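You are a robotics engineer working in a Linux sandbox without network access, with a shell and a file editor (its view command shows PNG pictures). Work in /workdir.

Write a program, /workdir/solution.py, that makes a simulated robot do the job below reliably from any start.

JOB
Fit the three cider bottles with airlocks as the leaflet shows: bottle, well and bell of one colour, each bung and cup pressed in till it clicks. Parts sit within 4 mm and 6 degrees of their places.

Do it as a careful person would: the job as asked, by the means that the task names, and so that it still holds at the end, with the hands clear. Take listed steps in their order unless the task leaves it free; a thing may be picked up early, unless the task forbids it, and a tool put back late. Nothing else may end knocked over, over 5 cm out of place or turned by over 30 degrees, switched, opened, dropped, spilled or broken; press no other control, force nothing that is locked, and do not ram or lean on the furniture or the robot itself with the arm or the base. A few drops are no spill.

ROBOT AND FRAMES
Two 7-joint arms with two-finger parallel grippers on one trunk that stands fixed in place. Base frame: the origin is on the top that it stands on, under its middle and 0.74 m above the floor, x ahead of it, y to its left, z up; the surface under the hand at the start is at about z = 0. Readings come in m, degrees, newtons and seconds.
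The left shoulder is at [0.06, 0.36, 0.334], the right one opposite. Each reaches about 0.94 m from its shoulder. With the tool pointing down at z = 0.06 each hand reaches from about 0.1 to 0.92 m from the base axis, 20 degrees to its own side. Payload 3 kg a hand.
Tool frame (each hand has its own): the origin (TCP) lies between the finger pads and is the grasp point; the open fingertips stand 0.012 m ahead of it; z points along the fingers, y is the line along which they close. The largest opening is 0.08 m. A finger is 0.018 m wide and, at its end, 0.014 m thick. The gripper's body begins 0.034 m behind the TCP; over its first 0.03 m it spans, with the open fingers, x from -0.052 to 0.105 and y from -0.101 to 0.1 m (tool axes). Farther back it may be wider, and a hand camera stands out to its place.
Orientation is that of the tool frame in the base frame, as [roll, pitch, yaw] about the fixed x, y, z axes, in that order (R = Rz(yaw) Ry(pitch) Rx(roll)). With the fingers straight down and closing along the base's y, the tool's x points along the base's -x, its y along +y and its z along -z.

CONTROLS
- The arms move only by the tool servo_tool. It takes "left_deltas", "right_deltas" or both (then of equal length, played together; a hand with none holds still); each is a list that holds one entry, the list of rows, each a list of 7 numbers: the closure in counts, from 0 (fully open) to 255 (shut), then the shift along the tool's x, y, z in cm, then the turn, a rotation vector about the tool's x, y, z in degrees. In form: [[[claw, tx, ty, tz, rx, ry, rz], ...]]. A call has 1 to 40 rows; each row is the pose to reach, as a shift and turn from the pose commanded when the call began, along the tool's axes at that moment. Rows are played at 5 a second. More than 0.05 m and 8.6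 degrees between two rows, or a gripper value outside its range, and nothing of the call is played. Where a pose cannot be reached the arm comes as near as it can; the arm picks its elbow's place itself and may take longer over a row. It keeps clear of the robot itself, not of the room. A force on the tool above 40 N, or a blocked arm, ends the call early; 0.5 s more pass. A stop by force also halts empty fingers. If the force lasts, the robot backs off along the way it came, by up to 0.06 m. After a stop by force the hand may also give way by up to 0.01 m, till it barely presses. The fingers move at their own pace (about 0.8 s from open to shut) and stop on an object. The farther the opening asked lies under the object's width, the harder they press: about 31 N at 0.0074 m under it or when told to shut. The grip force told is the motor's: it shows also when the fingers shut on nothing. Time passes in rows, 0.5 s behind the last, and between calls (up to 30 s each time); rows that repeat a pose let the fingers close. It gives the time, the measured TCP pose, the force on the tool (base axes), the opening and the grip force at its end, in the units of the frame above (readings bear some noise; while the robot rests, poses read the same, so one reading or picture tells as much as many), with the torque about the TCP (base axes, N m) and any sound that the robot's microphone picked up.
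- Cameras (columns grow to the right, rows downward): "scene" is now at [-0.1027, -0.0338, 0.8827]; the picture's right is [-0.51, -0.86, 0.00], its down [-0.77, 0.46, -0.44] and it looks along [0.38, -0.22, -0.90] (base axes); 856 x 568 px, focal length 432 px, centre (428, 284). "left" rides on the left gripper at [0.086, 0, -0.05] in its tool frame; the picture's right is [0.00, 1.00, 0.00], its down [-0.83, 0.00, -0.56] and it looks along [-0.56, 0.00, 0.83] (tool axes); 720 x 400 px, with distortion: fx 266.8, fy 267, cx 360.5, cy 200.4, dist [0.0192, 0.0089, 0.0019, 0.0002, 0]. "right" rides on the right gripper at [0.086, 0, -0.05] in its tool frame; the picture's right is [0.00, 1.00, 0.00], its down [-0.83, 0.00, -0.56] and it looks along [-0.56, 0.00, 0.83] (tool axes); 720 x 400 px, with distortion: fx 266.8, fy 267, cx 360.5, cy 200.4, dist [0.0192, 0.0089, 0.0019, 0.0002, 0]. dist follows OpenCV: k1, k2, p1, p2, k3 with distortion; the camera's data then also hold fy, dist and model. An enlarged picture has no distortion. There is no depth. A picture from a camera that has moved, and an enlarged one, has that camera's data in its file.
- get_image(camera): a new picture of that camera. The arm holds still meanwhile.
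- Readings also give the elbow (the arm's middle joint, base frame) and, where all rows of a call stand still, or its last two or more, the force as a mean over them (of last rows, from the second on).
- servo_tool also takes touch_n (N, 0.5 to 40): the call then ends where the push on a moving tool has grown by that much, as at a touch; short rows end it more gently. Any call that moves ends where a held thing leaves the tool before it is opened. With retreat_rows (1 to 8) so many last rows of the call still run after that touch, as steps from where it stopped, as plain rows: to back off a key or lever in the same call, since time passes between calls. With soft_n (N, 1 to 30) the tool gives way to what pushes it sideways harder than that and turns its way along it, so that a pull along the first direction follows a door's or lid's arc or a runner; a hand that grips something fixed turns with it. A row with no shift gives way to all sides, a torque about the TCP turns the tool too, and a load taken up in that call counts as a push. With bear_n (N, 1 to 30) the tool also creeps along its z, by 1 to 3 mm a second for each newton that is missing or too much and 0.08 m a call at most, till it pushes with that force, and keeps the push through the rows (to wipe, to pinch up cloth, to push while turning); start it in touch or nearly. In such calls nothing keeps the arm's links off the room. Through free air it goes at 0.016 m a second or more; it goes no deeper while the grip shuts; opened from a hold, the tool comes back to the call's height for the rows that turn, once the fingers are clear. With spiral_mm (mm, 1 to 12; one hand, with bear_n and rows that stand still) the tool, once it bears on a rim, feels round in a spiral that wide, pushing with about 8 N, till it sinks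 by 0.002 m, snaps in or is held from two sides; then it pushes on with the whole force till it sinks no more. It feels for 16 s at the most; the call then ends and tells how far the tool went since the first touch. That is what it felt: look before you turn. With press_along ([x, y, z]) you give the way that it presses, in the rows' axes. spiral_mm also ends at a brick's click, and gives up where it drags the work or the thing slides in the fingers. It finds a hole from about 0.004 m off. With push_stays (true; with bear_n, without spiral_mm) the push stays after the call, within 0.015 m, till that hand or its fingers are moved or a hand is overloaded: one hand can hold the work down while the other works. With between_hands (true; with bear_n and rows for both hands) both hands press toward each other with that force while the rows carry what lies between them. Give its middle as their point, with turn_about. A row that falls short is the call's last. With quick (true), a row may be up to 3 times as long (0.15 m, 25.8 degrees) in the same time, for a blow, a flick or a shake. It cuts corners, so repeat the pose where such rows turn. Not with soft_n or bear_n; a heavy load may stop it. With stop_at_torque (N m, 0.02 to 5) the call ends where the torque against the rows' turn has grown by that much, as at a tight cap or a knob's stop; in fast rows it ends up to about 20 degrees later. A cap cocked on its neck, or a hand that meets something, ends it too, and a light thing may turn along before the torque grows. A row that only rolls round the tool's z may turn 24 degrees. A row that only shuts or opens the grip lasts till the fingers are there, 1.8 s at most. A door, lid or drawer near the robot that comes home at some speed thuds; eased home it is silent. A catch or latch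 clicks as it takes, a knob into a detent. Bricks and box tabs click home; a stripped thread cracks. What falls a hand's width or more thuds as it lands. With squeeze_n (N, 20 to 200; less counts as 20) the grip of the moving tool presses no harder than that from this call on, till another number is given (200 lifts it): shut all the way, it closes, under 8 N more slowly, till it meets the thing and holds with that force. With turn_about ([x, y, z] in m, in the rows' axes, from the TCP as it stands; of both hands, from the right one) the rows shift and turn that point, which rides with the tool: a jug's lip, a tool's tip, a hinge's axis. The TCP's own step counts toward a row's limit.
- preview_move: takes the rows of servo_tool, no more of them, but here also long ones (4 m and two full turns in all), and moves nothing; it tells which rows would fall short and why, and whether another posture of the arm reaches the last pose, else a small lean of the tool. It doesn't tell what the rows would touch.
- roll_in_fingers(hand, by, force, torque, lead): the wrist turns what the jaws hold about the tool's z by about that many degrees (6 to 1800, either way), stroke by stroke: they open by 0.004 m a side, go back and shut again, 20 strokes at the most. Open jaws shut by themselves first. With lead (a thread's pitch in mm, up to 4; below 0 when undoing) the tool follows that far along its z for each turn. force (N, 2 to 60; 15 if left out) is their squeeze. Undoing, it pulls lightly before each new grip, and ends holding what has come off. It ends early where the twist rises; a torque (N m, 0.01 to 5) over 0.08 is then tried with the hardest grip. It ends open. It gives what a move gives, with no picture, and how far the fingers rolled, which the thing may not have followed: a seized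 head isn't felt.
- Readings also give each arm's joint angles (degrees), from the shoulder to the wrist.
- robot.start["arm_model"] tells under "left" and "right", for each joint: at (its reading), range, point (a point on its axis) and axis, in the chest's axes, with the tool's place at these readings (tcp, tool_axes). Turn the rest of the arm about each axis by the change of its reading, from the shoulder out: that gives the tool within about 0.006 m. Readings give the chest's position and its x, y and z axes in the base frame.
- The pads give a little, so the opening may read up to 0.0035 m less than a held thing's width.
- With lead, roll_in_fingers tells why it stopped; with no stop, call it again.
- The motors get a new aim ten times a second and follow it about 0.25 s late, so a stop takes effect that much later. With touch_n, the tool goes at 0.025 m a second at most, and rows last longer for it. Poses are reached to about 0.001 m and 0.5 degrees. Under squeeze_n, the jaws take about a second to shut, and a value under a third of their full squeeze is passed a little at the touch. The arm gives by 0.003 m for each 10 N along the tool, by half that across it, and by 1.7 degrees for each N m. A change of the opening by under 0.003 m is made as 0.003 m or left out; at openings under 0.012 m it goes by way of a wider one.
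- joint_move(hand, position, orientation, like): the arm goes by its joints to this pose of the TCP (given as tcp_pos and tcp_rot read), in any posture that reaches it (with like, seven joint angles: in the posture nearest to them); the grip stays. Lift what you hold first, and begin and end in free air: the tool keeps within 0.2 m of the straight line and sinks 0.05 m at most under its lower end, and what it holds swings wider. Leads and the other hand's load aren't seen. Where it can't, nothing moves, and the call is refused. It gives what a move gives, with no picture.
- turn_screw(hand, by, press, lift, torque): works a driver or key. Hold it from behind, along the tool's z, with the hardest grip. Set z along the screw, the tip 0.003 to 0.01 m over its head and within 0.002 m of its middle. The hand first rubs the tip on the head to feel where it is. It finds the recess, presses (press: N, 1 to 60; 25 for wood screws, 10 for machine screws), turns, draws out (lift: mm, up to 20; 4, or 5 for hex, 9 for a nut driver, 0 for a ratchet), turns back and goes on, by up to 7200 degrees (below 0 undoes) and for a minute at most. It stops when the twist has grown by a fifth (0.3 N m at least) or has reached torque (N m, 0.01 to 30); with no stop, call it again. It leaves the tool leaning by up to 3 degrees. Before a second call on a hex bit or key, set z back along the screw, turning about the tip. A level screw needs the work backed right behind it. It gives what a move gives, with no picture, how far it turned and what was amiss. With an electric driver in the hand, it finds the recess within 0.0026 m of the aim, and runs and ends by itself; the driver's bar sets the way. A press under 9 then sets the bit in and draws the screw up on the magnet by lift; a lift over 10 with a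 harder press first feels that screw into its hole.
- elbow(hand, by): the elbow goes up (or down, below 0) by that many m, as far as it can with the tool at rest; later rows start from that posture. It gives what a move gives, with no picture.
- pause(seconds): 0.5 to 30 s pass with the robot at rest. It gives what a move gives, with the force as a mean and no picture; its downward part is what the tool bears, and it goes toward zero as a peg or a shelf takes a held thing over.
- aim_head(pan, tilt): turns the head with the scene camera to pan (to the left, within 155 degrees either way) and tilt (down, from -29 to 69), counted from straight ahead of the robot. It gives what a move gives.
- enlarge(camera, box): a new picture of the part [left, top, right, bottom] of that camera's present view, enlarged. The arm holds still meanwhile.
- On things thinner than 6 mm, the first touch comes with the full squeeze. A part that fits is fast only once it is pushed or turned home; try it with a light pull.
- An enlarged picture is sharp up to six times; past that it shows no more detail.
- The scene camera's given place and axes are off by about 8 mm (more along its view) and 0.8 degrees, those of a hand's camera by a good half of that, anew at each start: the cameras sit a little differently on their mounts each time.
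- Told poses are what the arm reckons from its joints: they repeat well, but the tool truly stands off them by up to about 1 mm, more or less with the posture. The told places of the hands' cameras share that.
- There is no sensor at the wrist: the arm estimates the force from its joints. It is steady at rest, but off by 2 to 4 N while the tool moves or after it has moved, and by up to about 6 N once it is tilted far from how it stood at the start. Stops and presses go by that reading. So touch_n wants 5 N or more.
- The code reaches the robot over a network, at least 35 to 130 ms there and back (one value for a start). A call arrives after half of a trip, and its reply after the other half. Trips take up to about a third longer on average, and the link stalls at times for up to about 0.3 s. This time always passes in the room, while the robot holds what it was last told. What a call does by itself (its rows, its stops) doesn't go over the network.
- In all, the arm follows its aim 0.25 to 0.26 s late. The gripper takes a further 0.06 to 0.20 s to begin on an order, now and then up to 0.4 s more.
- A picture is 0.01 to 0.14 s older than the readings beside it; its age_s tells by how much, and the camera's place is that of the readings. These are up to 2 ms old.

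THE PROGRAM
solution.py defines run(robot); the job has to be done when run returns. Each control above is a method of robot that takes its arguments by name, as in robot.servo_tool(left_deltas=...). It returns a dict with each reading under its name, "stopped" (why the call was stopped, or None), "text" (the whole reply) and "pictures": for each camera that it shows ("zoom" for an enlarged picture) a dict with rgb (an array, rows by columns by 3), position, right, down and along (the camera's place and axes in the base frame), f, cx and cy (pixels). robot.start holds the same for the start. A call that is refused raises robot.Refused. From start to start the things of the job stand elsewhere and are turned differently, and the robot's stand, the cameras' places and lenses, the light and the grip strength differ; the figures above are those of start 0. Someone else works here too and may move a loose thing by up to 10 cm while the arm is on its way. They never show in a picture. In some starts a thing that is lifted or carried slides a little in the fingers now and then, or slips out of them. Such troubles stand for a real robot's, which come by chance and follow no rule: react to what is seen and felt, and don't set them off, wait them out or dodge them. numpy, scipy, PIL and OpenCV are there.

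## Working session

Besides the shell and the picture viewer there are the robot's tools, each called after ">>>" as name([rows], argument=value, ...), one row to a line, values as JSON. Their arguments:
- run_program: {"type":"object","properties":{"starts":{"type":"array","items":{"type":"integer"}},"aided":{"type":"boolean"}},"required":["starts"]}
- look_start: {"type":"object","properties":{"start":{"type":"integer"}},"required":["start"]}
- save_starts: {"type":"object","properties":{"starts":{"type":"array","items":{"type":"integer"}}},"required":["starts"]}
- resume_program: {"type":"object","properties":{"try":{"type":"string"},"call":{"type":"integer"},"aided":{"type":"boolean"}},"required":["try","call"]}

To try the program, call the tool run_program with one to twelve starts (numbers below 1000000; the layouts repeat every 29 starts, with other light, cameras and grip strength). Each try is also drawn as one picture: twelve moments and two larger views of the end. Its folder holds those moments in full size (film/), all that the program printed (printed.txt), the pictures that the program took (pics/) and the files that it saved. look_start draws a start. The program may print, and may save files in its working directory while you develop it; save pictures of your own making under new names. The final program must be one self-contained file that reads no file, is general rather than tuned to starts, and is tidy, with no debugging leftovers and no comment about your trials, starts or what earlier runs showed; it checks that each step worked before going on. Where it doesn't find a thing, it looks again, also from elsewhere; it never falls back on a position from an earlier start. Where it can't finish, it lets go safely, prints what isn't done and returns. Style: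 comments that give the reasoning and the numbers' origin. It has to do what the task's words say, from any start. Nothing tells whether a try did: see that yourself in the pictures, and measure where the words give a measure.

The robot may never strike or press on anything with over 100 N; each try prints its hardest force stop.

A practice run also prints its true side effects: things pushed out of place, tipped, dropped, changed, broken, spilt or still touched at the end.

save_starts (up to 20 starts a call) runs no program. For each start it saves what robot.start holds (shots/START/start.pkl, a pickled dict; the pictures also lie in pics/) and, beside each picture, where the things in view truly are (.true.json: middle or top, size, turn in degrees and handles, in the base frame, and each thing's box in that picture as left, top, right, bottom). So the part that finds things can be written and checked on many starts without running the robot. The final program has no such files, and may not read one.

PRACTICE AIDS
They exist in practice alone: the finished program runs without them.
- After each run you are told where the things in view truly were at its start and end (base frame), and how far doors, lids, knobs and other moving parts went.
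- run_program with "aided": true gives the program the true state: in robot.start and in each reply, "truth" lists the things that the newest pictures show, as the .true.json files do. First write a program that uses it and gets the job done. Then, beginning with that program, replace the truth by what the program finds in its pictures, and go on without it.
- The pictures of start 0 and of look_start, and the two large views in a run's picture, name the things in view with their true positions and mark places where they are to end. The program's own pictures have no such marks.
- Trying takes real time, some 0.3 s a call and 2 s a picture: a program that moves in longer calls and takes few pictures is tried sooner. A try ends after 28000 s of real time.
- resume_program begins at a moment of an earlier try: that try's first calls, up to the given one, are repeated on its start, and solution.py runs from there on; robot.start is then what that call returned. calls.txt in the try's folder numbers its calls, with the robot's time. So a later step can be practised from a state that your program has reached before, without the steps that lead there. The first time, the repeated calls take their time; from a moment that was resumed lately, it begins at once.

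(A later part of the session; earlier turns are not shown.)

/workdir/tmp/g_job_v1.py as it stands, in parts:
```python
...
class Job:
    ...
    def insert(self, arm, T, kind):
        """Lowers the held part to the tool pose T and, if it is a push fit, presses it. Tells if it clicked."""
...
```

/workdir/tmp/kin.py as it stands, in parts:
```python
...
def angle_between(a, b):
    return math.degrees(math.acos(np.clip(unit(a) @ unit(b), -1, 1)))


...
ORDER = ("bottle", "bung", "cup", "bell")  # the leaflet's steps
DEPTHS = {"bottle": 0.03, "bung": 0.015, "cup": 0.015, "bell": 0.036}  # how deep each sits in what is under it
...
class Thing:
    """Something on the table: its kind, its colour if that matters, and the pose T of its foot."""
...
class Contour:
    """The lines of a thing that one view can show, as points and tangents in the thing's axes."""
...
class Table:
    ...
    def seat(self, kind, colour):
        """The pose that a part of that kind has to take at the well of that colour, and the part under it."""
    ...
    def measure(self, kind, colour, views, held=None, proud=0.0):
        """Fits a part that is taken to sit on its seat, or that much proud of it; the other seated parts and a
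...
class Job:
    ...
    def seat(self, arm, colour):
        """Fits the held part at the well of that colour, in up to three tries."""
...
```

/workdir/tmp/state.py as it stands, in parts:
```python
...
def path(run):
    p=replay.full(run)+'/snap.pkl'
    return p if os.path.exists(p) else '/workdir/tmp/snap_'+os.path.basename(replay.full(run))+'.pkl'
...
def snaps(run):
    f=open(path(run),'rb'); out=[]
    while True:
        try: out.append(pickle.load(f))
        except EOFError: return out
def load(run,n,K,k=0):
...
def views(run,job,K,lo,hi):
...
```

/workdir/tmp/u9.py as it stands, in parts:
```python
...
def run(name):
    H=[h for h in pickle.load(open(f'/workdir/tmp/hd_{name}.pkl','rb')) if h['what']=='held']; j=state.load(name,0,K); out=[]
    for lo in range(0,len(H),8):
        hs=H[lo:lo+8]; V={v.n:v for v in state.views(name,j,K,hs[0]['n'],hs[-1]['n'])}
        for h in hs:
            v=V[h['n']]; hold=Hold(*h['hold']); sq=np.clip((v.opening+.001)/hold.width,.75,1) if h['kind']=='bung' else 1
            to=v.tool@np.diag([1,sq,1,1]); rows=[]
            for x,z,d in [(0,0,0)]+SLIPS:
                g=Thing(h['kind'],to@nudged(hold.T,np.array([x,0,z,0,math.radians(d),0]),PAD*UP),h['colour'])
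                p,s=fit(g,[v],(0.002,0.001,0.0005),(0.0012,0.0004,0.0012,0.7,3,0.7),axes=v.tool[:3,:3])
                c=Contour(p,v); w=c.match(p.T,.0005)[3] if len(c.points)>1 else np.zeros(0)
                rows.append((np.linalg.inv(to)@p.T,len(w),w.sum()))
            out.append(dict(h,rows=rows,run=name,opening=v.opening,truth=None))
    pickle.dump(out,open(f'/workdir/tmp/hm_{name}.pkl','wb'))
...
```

```bash
cd /workdir && cat > tmp/u10.py <<'EOF'
import sys,pickle,glob; sys.path.insert(0,'/workdir/tmp')
import numpy as np, math
from kin import *
D=[h for f in sorted(glob.glob('/workdir/tmp/hm_*.pkl')) for h in pickle.load(open(f,'rb'))]
def sl(T): return math.degrees(math.atan2(T[0,2],-T[2,2]))
print(len(D))
for h in D:
    R=h['rows']; T0,n0,s0=R[0]
    far=[(s-n/3,s/max(n,1),n,T) for T,n,s in R if np.linalg.norm(T[:3,3]-T0[:3,3])>.002 or angle_between(T[:3,2],T0[:3,2])>4]
    e,m,n,T=max(far,key=lambda r:r[0]); e0=s0-n0/3
    mm=max(r[1] for r in far)
    if e>e0-1 or mm>s0/n0+.08: print(h['run'][-3:],h['n'],h['kind'],'slant %.0f'%sl(h['hold'][0]),'nom n=%d m=%.2f e=%.1f'%(n0,s0/n0,e0),'| alt n=%d m=%.2f e=%.1f'%(n,m,e),'dslant %.0f'%(sl(T)-sl(T0)),np.round((T[:3,3]-T0[:3,3])*1000,1),'maxmean %.2f'%mm)
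for k in ORDER:
    e=np.array([h['rows'][0][2]-h['rows'][0][1]/3 for h in D if h['kind']==k]); m=np.array([h['rows'][0][2]/h['rows'][0][1] for h in D if h['kind']==k]); n=np.array([h['rows'][0][1] for h in D if h['kind']==k])
    print(k,len(e),'e',np.percentile(e,[0,10,50,90]).round(1),'m',np.percentile(m,[0,10,50,90]).round(2),'n',np.percentile(n,[0,10,50,90]))
EOF
python3 tmp/u10.py
```

```text
247
147 92 bell slant -105 nom n=90 m=0.65 e=28.9 | alt n=112 m=0.64 e=33.9 dslant -9 [-0.3 -0.1  0.6] maxmean 0.68
147 103 bell slant -105 nom n=89 m=0.59 e=22.9 | alt n=112 m=0.60 e=29.4 dslant -8 [ 1.9  0.  -0.2] maxmean 0.61
147 138 bung slant -135 nom n=110 m=0.66 e=35.4 | alt n=109 m=0.65 e=34.9 dslant 1 [ 1.9 -0.1 -1.5] maxmean 0.65
147 221 cup slant 90 nom n=123 m=0.61 e=33.5 | alt n=122 m=0.61 e=34.3 dslant -1 [-0.2  0.3  2.7] maxmean 0.61
147 246 bottle slant 15 nom n=133 m=0.66 e=43.4 | alt n=133 m=0.67 e=44.8 dslant 0 [ 0.9 -0.  -3.1] maxmean 0.67
147 279 bottle slant 45 nom n=32 m=0.65 e=10.1 | alt n=32 m=0.72 e=12.3 dslant -1 [ 5.9 -0.3  0.5] maxmean 0.72
147 284 bottle slant 45 nom n=31 m=0.59 e=7.9 | alt n=31 m=0.73 e=12.3 dslant -1 [ 0.5 -0.   7.4] maxmean 0.73
147 287 bottle slant 45 nom n=33 m=0.50 e=5.6 | alt n=31 m=0.71 e=11.8 dslant 0 [ 3.2 -0.4 -2.4] maxmean 0.71
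147 295 bottle slant 45 nom n=32 m=0.61 e=8.7 | alt n=32 m=0.70 e=11.8 dslant 1 [-5.6 -0.2  3.7] maxmean 0.70
147 298 bottle slant 45 nom n=30 m=0.58 e=7.3 | alt n=31 m=0.70 e=11.4 dslant -1 [ 5.5 -0.2 -0.3] maxmean 0.70
147 306 bottle slant 45 nom n=34 m=0.59 e=8.6 | alt n=31 m=0.68 e=10.8 dslant 1 [ 1.3 -0.2 -4. ] maxmean 0.68
147 309 bottle slant 45 nom n=33 m=0.65 e=10.3 | alt n=31 m=0.67 e=10.3 dslant 0 [-3.2 -0.6  3.9] maxmean 0.67
147 320 bottle slant 45 nom n=34 m=0.66 e=11.0 | alt n=35 m=0.71 e=13.2 dslant -3 [-0.8  0.2 12.8] maxmean 0.74
147 375 bottle slant 45 nom n=37 m=0.62 e=10.7 | alt n=36 m=0.67 e=12.2 dslant 1 [-6.3  0.1  4.9] maxmean 0.72
147 382 bottle slant 45 nom n=35 m=0.58 e=8.8 | alt n=34 m=0.71 e=13.0 dslant 1 [-5.3 -0.2  4.1] maxmean 0.71
147 385 bottle slant 45 nom n=35 m=0.53 e=7.0 | alt n=37 m=0.70 e=13.6 dslant -1 [-2.7 -0.1  4.9] maxmean 0.70
147 451 bung slant 30 nom n=83 m=0.72 e=31.9 | alt n=83 m=0.73 e=33.0 dslant -2 [2. 0. 0.] maxmean 0.73
147 480 bung slant -90 nom n=106 m=0.62 e=30.4 | alt n=105 m=0.63 e=31.7 dslant -1 [ 1.9  0.  -1.1] maxmean 0.63
147 490 bung slant -90 nom n=96 m=0.53 e=19.2 | alt n=94 m=0.57 e=22.0 dslant -1 [ 2.  -0.1 -1.6] maxmean 0.57
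147 493 bung slant -90 nom n=95 m=0.43 e=9.3 | alt n=94 m=0.50 e=15.6 dslant -1 [ 2.3 -0.1 -1.8] maxmean 0.50
147 575 cup slant 75 nom n=92 m=0.61 e=25.5 | alt n=100 m=0.62 e=29.0 dslant -3 [ 3.6 -0.   0.6] maxmean 0.62
147 578 cup slant 75 nom n=91 m=0.64 e=28.3 | alt n=102 m=0.64 e=30.8 dslant -4 [ 4.  -0.2  0.9] maxmean 0.64
147 640 bell slant 15 nom n=92 m=0.71 e=35.1 | alt n=96 m=0.70 e=34.9 dslant -0 [-1.5 -0.   1.9] maxmean 0.70
147 645 bell slant 15 nom n=91 m=0.67 e=30.5 | alt n=92 m=0.69 e=32.9 dslant -0 [-1.2 -0.1  1.7] maxmean 0.69
147 648 bell slant 15 nom n=89 m=0.70 e=32.8 | alt n=89 m=0.70 e=32.4 dslant -0 [-1.4  0.   1.5] maxmean 0.70
147 721 bell slant 75 nom n=38 m=0.72 e=14.8 | alt n=40 m=0.70 e=14.8 dslant -3 [0.7 0.  2.3] maxmean 0.70
147 728 bell slant 75 nom n=37 m=0.73 e=14.7 | alt n=55 m=0.65 e=17.5 dslant -5 [ 2.9 -0.1  3. ] maxmean 0.70
147 731 bell slant 75 nom n=36 m=0.72 e=13.8 | alt n=54 m=0.60 e=14.3 dslant -5 [ 2.1 -0.1  2.9] maxmean 0.71
290 75 bell slant 45 nom n=53 m=0.71 e=20.2 | alt n=63 m=0.73 e=25.0 dslant 3 [-0.5 -0.  -2.4] maxmean 0.73
290 83 bell slant 45 nom n=50 m=0.73 e=19.9 | alt n=62 m=0.71 e=23.1 dslant 3 [-0.8  0.1 -2.5] maxmean 0.71
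290 158 cup slant -75 nom n=116 m=0.42 e=10.0 | alt n=115 m=0.51 e=20.1 dslant 4 [-0.1  0.5  4.3] maxmean 0.51
290 168 cup slant -75 nom n=121 m=0.39 e=6.8 | alt n=118 m=0.49 e=18.1 dslant 6 [-0.3  0.4  4.3] maxmean 0.49
290 392 bung slant 30 nom n=77 m=0.75 e=32.3 | alt n=77 m=0.74 e=31.7 dslant -3 [ 3.3 -0.4 -0.7] maxmean 0.74
290 429 bung slant -45 nom n=113 m=0.66 e=37.4 | alt n=110 m=0.67 e=37.6 dslant 2 [ 1.7 -0.3 -1.7] maxmean 0.67
290 465 cup slant 60 nom n=70 m=0.45 e=8.5 | alt n=97 m=0.50 e=15.8 dslant 6 [-4.   0.2 -4.5] maxmean 0.53
290 505 cup slant 60 nom n=70 m=0.41 e=5.6 | alt n=98 m=0.49 e=15.2 dslant 9 [ -4.3  -0.2 -10.1] maxmean 0.49
290 514 cup slant 60 nom n=71 m=0.64 e=21.9 | alt n=104 m=0.61 e=29.2 dslant 9 [-6.2  0.2 -8. ] maxmean 0.61
290 517 cup slant 60 nom n=71 m=0.70 e=25.8 | alt n=104 m=0.61 e=29.0 dslant 11 [-6.9  0.6 -9.8] maxmean 0.63
290 540 cup slant -60 nom n=107 m=0.54 e=22.2 | alt n=109 m=0.54 e=22.2 dslant 1 [-1.7  0.1  2.9] maxmean 0.54
290 550 cup slant -60 nom n=105 m=0.54 e=21.4 | alt n=112 m=0.54 e=23.1 dslant -2 [-0.6  0.2  2.3] maxmean 0.54
290 553 cup slant -60 nom n=105 m=0.54 e=21.2 | alt n=108 m=0.57 e=25.6 dslant -2 [-0.8  0.1  2.2] maxmean 0.57
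290 626 bell slant -0 nom n=122 m=0.72 e=46.7 | alt n=124 m=0.71 e=46.9 dslant -1 [-1.3  0.1  1.9] maxmean 0.71
290 633 bell slant -0 nom n=119 m=0.69 e=42.5 | alt n=123 m=0.68 e=42.1 dslant -0 [-1.4  0.1  2.2] maxmean 0.69
290 681 bell slant 30 nom n=66 m=0.72 e=25.7 | alt n=65 m=0.73 e=25.5 dslant -1 [ 2.6  0.  -1.4] maxmean 0.73
290 687 bell slant 30 nom n=65 m=0.67 e=21.6 | alt n=67 m=0.66 e=22.1 dslant -0 [-2.1  0.1  2.9] maxmean 0.67
290 690 bell slant 30 nom n=66 m=0.68 e=23.1 | alt n=94 m=0.58 e=23.5 dslant -19 [13.9 -0.3  4.4] maxmean 0.72
297 118 bell slant 30 nom n=65 m=0.76 e=27.8 | alt n=63 m=0.80 e=29.1 dslant 1 [-1.9  0.1  0.9] maxmean 0.80
297 128 bell slant 30 nom n=67 m=0.72 e=25.7 | alt n=66 m=0.71 e=24.8 dslant -0 [-1.8 -0.1  2.2] maxmean 0.74
297 324 bottle slant -60 nom n=45 m=0.57 e=10.8 | alt n=49 m=0.55 e=10.8 dslant 3 [-4.8 -1.6  5.5] maxmean 0.57
297 455 bung slant -15 nom n=107 m=0.67 e=36.5 | alt n=106 m=0.68 e=36.8 dslant 0 [-1.8 -0.1  1.3] maxmean 0.68
297 458 bung slant -15 nom n=107 m=0.67 e=36.3 | alt n=107 m=0.68 e=37.2 dslant -1 [ 1.9  0.1 -1.2] maxmean 0.68
297 497 cup slant -45 nom n=87 m=0.48 e=13.2 | alt n=83 m=0.51 e=14.4 dslant 10 [-6.2 -0.   4.6] maxmean 0.51
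297 540 cup slant 90 nom n=72 m=0.58 e=17.7 | alt n=65 m=0.66 e=21.3 dslant 2 [ 1.4 -0.6 -4.3] maxmean 0.66
297 543 cup slant 90 nom n=67 m=0.59 e=17.3 | alt n=66 m=0.64 e=20.0 dslant 2 [-0.4  0.6 -2.3] maxmean 0.64
297 617 bell slant 30 nom n=66 m=0.73 e=26.1 | alt n=90 m=0.64 e=27.3 dslant -16 [11.9  0.6  3.9] maxmean 0.75
297 620 bell slant 30 nom n=68 m=0.74 e=27.4 | alt n=68 m=0.75 e=28.2 dslant 1 [-2.  -0.   1.6] maxmean 0.75
297 662 bell slant 60 nom n=41 m=0.69 e=14.7 | alt n=48 m=0.62 e=14.0 dslant 7 [-1.4  0.1 -4. ] maxmean 0.65
297 665 bell slant 60 nom n=42 m=0.69 e=15.0 | alt n=47 m=0.63 e=14.2 dslant 6 [-1.4  0.1 -3.8] maxmean 0.67
298 123 bell slant 30 nom n=69 m=0.70 e=25.0 | alt n=68 m=0.69 e=24.2 dslant 1 [-2.3  0.   1.2] maxmean 0.69
298 133 bell slant 30 nom n=66 m=0.70 e=24.0 | alt n=66 m=0.69 e=23.4 dslant -1 [ 2.1 -0.  -0.8] maxmean 0.69
298 215 cup slant 120 nom n=102 m=0.33 e=-0.6 | alt n=111 m=0.63 e=32.8 dslant -2 [ 8.1 -0.   3.9] maxmean 0.63
298 219 cup slant 120 nom n=106 m=0.29 e=-4.2 | alt n=118 m=0.61 e=32.9 dslant -4 [6.3 0.4 6.2] maxmean 0.61
298 244 bottle slant 15 nom n=136 m=0.66 e=44.5 | alt n=130 m=0.68 e=45.2 dslant 1 [ 1.  -0.2 -3.7] maxmean 0.68
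298 248 bottle slant 15 nom n=136 m=0.67 e=45.8 | alt n=132 m=0.68 e=45.2 dslant 1 [ 1.  -0.1 -3.6] maxmean 0.68
298 463 bung slant 30 nom n=83 m=0.61 e=23.2 | alt n=80 m=0.65 e=25.5 dslant -2 [ 4.   0.2 -1.1] maxmean 0.65
298 491 cup slant -45 nom n=85 m=0.39 e=4.7 | alt n=93 m=0.42 e=7.8 dslant 3 [-4.2 -0.3  3.4] maxmean 0.42
298 499 cup slant -45 nom n=71 m=0.63 e=20.9 | alt n=73 m=0.64 e=22.2 dslant -2 [-1.7 -0.   2.5] maxmean 0.64
298 502 cup slant -45 nom n=71 m=0.65 e=22.6 | alt n=73 m=0.64 e=22.3 dslant -2 [-1.1 -0.   1.9] maxmean 0.64
298 539 cup slant 75 nom n=104 m=0.64 e=31.8 | alt n=97 m=0.67 e=32.8 dslant 1 [ 1.2 -1.2 -2.6] maxmean 0.67
298 579 cup slant -60 nom n=88 m=0.41 e=6.7 | alt n=83 m=0.46 e=10.3 dslant -1 [ 1.3 -0.1 -1.5] maxmean 0.46
298 582 cup slant -60 nom n=90 m=0.42 e=7.4 | alt n=85 m=0.46 e=11.0 dslant -1 [ 1.4 -0.1 -1.7] maxmean 0.46
298 615 bell slant 15 nom n=98 m=0.69 e=34.8 | alt n=100 m=0.69 e=35.2 dslant -0 [-1.7 -0.   2. ] maxmean 0.69
298 622 bell slant 15 nom n=95 m=0.66 e=30.9 | alt n=104 m=0.66 e=34.2 dslant -0 [-3.1 -0.1  3.9] maxmean 0.67
298 625 bell slant 15 nom n=93 m=0.68 e=31.8 | alt n=102 m=0.69 e=36.4 dslant -0 [-2.9 -0.1  3.6] maxmean 0.69
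298 649 bell slant 75 nom n=25 m=0.77 e=10.8 | alt n=34 m=0.65 e=10.7 dslant -2 [0.2 0.4 2. ] maxmean 0.72
298 655 bell slant 75 nom n=22 m=0.67 e=7.5 | alt n=43 m=0.59 e=11.1 dslant -7 [1.7 0.1 4.4] maxmean 0.59
298 658 bell slant 75 nom n=23 m=0.68 e=7.9 | alt n=44 m=0.60 e=11.7 dslant -5 [1.2 0.1 3.6] maxmean 0.63
298 667 bell slant 75 nom n=24 m=0.73 e=9.5 | alt n=48 m=0.58 e=12.0 dslant -4 [ 0.6 -0.1  3.3] maxmean 0.62
298 670 bell slant 75 nom n=25 m=0.68 e=8.7 | alt n=46 m=0.68 e=15.7 dslant -4 [0.8 0.1 3.7] maxmean 0.68
298 678 bell slant 75 nom n=24 m=0.72 e=9.3 | alt n=47 m=0.64 e=14.5 dslant -4 [ 0.9 -0.   3.1] maxmean 0.64
298 681 bell slant 75 nom n=26 m=0.69 e=9.3 | alt n=46 m=0.68 e=15.8 dslant -5 [0.9 0.1 3.6] maxmean 0.68
298 696 bell slant 75 nom n=26 m=0.76 e=11.1 | alt n=42 m=0.62 e=11.9 dslant -4 [ 1.1 -0.1  2.9] maxmean 0.68
298 702 bell slant 75 nom n=27 m=0.65 e=8.5 | alt n=39 m=0.68 e=13.5 dslant -4 [ 1.5 -0.1  3. ] maxmean 0.72
298 736 bell slant 30 nom n=66 m=0.71 e=24.7 | alt n=65 m=0.70 e=24.1 dslant -1 [ 2.3 -0.  -1.3] maxmean 0.70
298 744 bell slant 30 nom n=68 m=0.68 e=23.8 | alt n=69 m=0.67 e=23.1 dslant 1 [-2.   0.   1.1] maxmean 0.72
298 747 bell slant 30 nom n=67 m=0.69 e=23.6 | alt n=65 m=0.69 e=23.3 dslant -1 [ 2.3  0.1 -1.1] maxmean 0.70
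298 793 bell slant 90 nom n=22 m=0.73 e=8.6 | alt n=22 m=0.76 e=9.3 dslant -1 [-4.   0.   3.6] maxmean 0.76
298 801 bell slant 90 nom n=19 m=0.73 e=7.5 | alt n=20 m=0.72 e=7.7 dslant -1 [-2.7 -0.1  2.1] maxmean 0.75
298 804 bell slant 90 nom n=20 m=0.71 e=7.6 | alt n=20 m=0.71 e=7.6 dslant -1 [-1.5 -0.1  1.9] maxmean 0.71
298 819 bell slant 90 nom n=13 m=0.80 e=6.0 | alt n=13 m=0.80 e=6.1 dslant 0 [ 2.9  0.1 -1.8] maxmean 0.80
298 822 bell slant 90 nom n=13 m=0.79 e=6.0 | alt n=13 m=0.79 e=5.9 dslant 1 [ 3.1  0.  -2.6] maxmean 0.79
298 833 bell slant 90 nom n=15 m=0.40 e=1.0 | alt n=13 m=0.59 e=3.3 dslant -5 [ 6.9 -0.5  2. ] maxmean 0.59
298 836 bell slant 90 nom n=14 m=0.65 e=4.5 | alt n=15 m=0.67 e=5.1 dslant 1 [ 3.7  0.1 -2.3] maxmean 0.67
298 852 bell slant 90 nom n=20 m=0.67 e=6.8 | alt n=24 m=0.75 e=10.0 dslant -19 [ 3.4  0.5 15.2] maxmean 0.75
298 857 bell slant 90 nom n=22 m=0.63 e=6.5 | alt n=24 m=0.73 e=9.5 dslant -1 [-4.1 -0.2  3.3] maxmean 0.73
298 865 bell slant 90 nom n=23 m=0.76 e=9.7 | alt n=23 m=0.79 e=10.4 dslant -0 [-2.4 -0.1  1.6] maxmean 0.79
300 88 bell slant 30 nom n=68 m=0.72 e=26.6 | alt n=67 m=0.75 e=27.6 dslant 1 [-2.2  0.1  0.9] maxmean 0.75
300 130 bung slant 60 nom n=82 m=0.77 e=35.5 | alt n=109 m=0.76 e=46.1 dslant -9 [3.7 0.1 3.4] maxmean 0.77
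300 136 bung slant 60 nom n=82 m=0.76 e=35.2 | alt n=109 m=0.77 e=47.6 dslant -9 [3.5 0.1 3.4] maxmean 0.77
300 171 cup slant 135 nom n=91 m=0.29 e=-4.2 | alt n=100 m=0.47 e=13.9 dslant 4 [12.1 -0.1  3.8] maxmean 0.47
300 176 cup slant 135 nom n=93 m=0.28 e=-4.5 | alt n=102 m=0.53 e=20.1 dslant 4 [12.6  0.2  4.5] maxmean 0.53
300 204 bottle slant 15 nom n=132 m=0.68 e=46.1 | alt n=130 m=0.69 e=46.6 dslant 1 [ 0.8 -0.2 -3.4] maxmean 0.69
300 213 bottle slant 15 nom n=133 m=0.61 e=37.0 | alt n=130 m=0.62 e=36.9 dslant 1 [ 1.1  0.  -3.6] maxmean 0.62
300 313 bung slant -30 nom n=83 m=0.69 e=29.6 | alt n=88 m=0.67 e=29.2 dslant -0 [-2.7  0.2  1.8] maxmean 0.67
300 316 bung slant -30 nom n=78 m=0.67 e=26.0 | alt n=87 m=0.66 e=28.2 dslant -1 [-2.9  0.2  2.2] maxmean 0.72
300 345 bung slant 30 nom n=74 m=0.72 e=28.3 | alt n=71 m=0.75 e=29.9 dslant 0 [ 1.9 -0.  -1.3] maxmean 0.75
300 353 bung slant 30 nom n=84 m=0.66 e=27.8 | alt n=81 m=0.73 e=32.3 dslant -1 [ 2.6 -0.3 -1.1] maxmean 0.73
300 356 bung slant 30 nom n=84 m=0.60 e=22.0 | alt n=82 m=0.66 e=26.4 dslant -2 [ 4.  -0.6 -1.2] maxmean 0.66
300 472 cup slant -60 nom n=74 m=0.48 e=10.8 | alt n=75 m=0.54 e=15.5 dslant -0 [ 1.6 -0.4 -1.6] maxmean 0.54
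300 499 cup slant 90 nom n=66 m=0.50 e=11.0 | alt n=71 m=0.48 e=10.7 dslant 2 [-2.7  0.4  0.4] maxmean 0.48
300 511 cup slant 90 nom n=67 m=0.61 e=18.6 | alt n=73 m=0.60 e=19.6 dslant -1 [-2.1  0.8  3.2] maxmean 0.61
300 543 cup slant -75 nom n=51 m=0.53 e=9.8 | alt n=50 m=0.52 e=9.1 dslant 4 [-3.2  0.5  3.2] maxmean 0.52
300 546 cup slant -75 nom n=50 m=0.48 e=7.4 | alt n=54 m=0.54 e=11.1 dslant 0 [ 2.1 -0.3 -1.4] maxmean 0.54
300 575 bell slant 15 nom n=109 m=0.65 e=34.6 | alt n=111 m=0.66 e=36.5 dslant -0 [-1.4  0.   1.7] maxmean 0.66
300 583 bell slant 15 nom n=108 m=0.64 e=33.3 | alt n=110 m=0.65 e=35.1 dslant -0 [-1.7  0.1  2.2] maxmean 0.65
300 586 bell slant 15 nom n=110 m=0.63 e=32.8 | alt n=115 m=0.64 e=34.9 dslant -0 [-2.7  0.1  2.9] maxmean 0.64
300 617 bell slant 30 nom n=65 m=0.69 e=23.0 | alt n=66 m=0.71 e=24.7 dslant 1 [-2.  -0.2  1. ] maxmean 0.71
300 625 bell slant 30 nom n=64 m=0.69 e=22.6 | alt n=64 m=0.68 e=22.4 dslant 1 [-1.7 -0.2  1. ] maxmean 0.68
300 628 bell slant 30 nom n=63 m=0.69 e=22.2 | alt n=63 m=0.68 e=21.8 dslant 1 [-1.8 -0.1  1. ] maxmean 0.68
300 673 bell slant 90 nom n=22 m=0.74 e=9.0 | alt n=24 m=0.77 e=10.4 dslant 3 [-7.3  0.2  0.2] maxmean 0.80
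300 680 bell slant 90 nom n=20 m=0.68 e=7.0 | alt n=19 m=0.71 e=7.2 dslant 1 [ 2.8 -0.  -1.8] maxmean 0.71
300 685 bell slant 90 nom n=13 m=0.67 e=4.4 | alt n=13 m=0.75 e=5.4 dslant 1 [ 3.4 -0.1 -1.9] maxmean 0.75
300 688 bell slant 90 nom n=18 m=0.72 e=6.9 | alt n=17 m=0.72 e=6.5 dslant 1 [ 3.2 -0.1 -2.4] maxmean 0.72
300 696 bell slant 90 nom n=17 m=0.46 e=2.2 | alt n=18 m=0.72 e=7.0 dslant -24 [ 3.6 -0.  20.6] maxmean 0.72
300 699 bell slant 90 nom n=19 m=0.60 e=5.1 | alt n=24 m=0.79 e=10.9 dslant -22 [ 3.9 -0.1 18.9] maxmean 0.79
300 753 bell slant -138 nom n=151 m=0.55 e=33.3 | alt n=153 m=0.55 e=32.5 dslant -2 [-1.9 -0.   1.1] maxmean 0.55
300 762 bell slant -138 nom n=143 m=0.62 e=40.8 | alt n=154 m=0.61 e=42.4 dslant -7 [-2.4 -0.   1.4] maxmean 0.61
300 808 bell slant 75 nom n=42 m=0.56 e=9.7 | alt n=43 m=0.67 e=14.3 dslant -9 [ 0.4 -0.   6.6] maxmean 0.67
300 811 bell slant 75 nom n=41 m=0.52 e=7.7 | alt n=42 m=0.72 e=16.1 dslant -6 [-1.8 -0.   5.2] maxmean 0.72
bottle 55 e [ 5.6  8.7 42.5 47.7] m [0.5  0.59 0.66 0.69] n [ 30.   33.4 133.  140.6]
bung 49 e [ 9.3 25.5 32.3 37.4] m [0.43 0.62 0.68 0.75] n [ 74.   79.8  93.  107.2]
cup 59 e [-4.5  6.5 18.6 28.5] m [0.28 0.41 0.54 0.65] n [ 50.   68.6  90.  111.2]
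bell 84 e [ 1.   6.8 22.8 40.8] m [0.4  0.59 0.69 0.74] n [ 13.   19.3  66.  132.7]
```

```bash
cd /workdir; cat tmp/o1.txt tmp/o2.txt | tail -4; cat > tmp/u11.py <<'EOF'
"""presence test at seats: positives vs the next (absent) kind"""
import sys,pickle; sys.path.insert(0,'/workdir/tmp')
import kin as K, state, numpy as np, io, contextlib
from kin import *
res={}
for name in sys.argv[1:]:
    H=[h for h in pickle.load(open(f'/workdir/tmp/hd_{name}.pkl','rb')) if h['what']=='proud']
    for h in H:
        S=[x for x in state.snaps(name) if x['n']>=h['n']]; k=[x['tag'] for x in S].index('proud')
        with contextlib.redirect_stdout(io.StringIO()): j=state.load(name,h['n'],K,k)
        V=state.views(name,j,K,h['n']-h['count']+1,h['n']); t=j.table
        if not V: continue
        def best(kind,colour):
            f=[t.measure(kind,colour,V,proud=p) for p in np.arange(0,DEPTHS[kind]+.001,.005)]; b=max(f,key=lambda x:x[1])
            return round(f[0][1],2),round(b[1],2),sum(len(Contour(b[0],v).points) for v in V)
        res.setdefault((h['kind'],'there'),[]).append(best(h['kind'],h['colour']))
        if h['kind']!='bell':
            nk=ORDER[ORDER.index(h['kind'])+1]
            if (nk,h['colour']) not in t.seated:
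                t.seated[nk,h['colour']]=Thing(nk,t.seat(nk,h['colour'])[0]); res.setdefault((nk,'absent'),[]).append(best(nk,h['colour']))
for k,v in sorted(res.items()): v=np.array(v); print(k,len(v),'at seat',np.percentile(v[:,0],[0,10,50,90,100]).round(2),'best',np.percentile(v[:,1],[0,10,50,90,100]).round(2),'n',np.percentile(v[:,2],[0,50]))
EOF
export OMP_NUM_THREADS=1 OPENBLAS_NUM_THREADS=1; cd tmp; time python3 u11.py 026_start297 026_start298 026_start300 026_start290 021_start147 026_start295 021_start148 021_start151
```

```text
026_start300 65
026_start290 59
021_start148 55
021_start151 57
('bell', 'absent') 24 at seat [0.13 0.17 0.26 0.32 0.37] best [0.16 0.19 0.29 0.38 0.42] n [ 71. 148.]
('bell', 'there') 48 at seat [0.   0.66 0.7  0.76 0.82] best [0.   0.66 0.7  0.76 0.82] n [ 45.  157.5]
('bottle', 'there') 24 at seat [0.51 0.56 0.63 0.7  0.74] best [0.51 0.56 0.64 0.72 0.75] n [ 74. 156.]
('bung', 'absent') 24 at seat [0.12 0.12 0.24 0.3  0.38] best [0.12 0.14 0.24 0.3  0.38] n [ 21. 136.]
('bung', 'there') 24 at seat [0.78 0.79 0.81 0.82 0.82] best [0.78 0.79 0.81 0.82 0.82] n [100. 131.]
('cup', 'absent') 24 at seat [0.1  0.11 0.16 0.47 0.49] best [0.11 0.12 0.23 0.48 0.5 ] n [57.  96.5]
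('cup', 'there') 24 at seat [0.62 0.63 0.68 0.74 0.79] best [0.62 0.63 0.68 0.74 0.79] n [122.  145.5]
real	0m56.451s
user	0m36.298s
sys	0m0.779s
```

```bash
cd /workdir; ls; ls src; wc -l src/*.py solution.py; cat build.sh; ps aux | grep python | head
```

```text
build.sh
pics
runs
shots
solution.py
src
start0
tmp
a_head.py
b_kin.py
c_things.py
d_grasp.py
d_plan.py
dev_main.py
dev_rec.py
dev_snap.py
e_search.py
e_vision.py
f_robot.py
g_job.py
p1.py
p10.py
p11.py
p2.py
p3.py
p4.py
p5.py
p6.py
p7.py
p8.py
p9.py
probe_util.py
    57 src/a_head.py
    66 src/b_kin.py
   263 src/c_things.py
   170 src/d_grasp.py
   190 src/d_plan.py
    54 src/dev_main.py
    29 src/dev_rec.py
     8 src/dev_snap.py
   346 src/e_search.py
   265 src/e_vision.py
   186 src/f_robot.py
   535 src/g_job.py
    16 src/p1.py
    33 src/p10.py
    13 src/p11.py
    40 src/p2.py
    70 src/p3.py
     7 src/p4.py
    20 src/p5.py
    17 src/p6.py
    20 src/p7.py
    22 src/p8.py
    32 src/p9.py
    62 src/probe_util.py
  2161 solution.py
  4682 total
#!/bin/sh
cd /workdir
cat src/a_head.py src/b_kin.py src/c_things.py src/d_plan.py src/d_grasp.py src/e_vision.py src/e_search.py src/f_robot.py src/g_job.py > tmp/kin.py
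cat tmp/kin.py src/dev_rec.py src/$1.py > solution.py
agent     8155  0.0  0.0   7696  3280 ?        S    00:18   0:00 timeout 420 python3 tmp/hd.py 026_start291
agent     8227  0.0  0.0   4320  2676 ?        S    00:21   0:00 grep python
```

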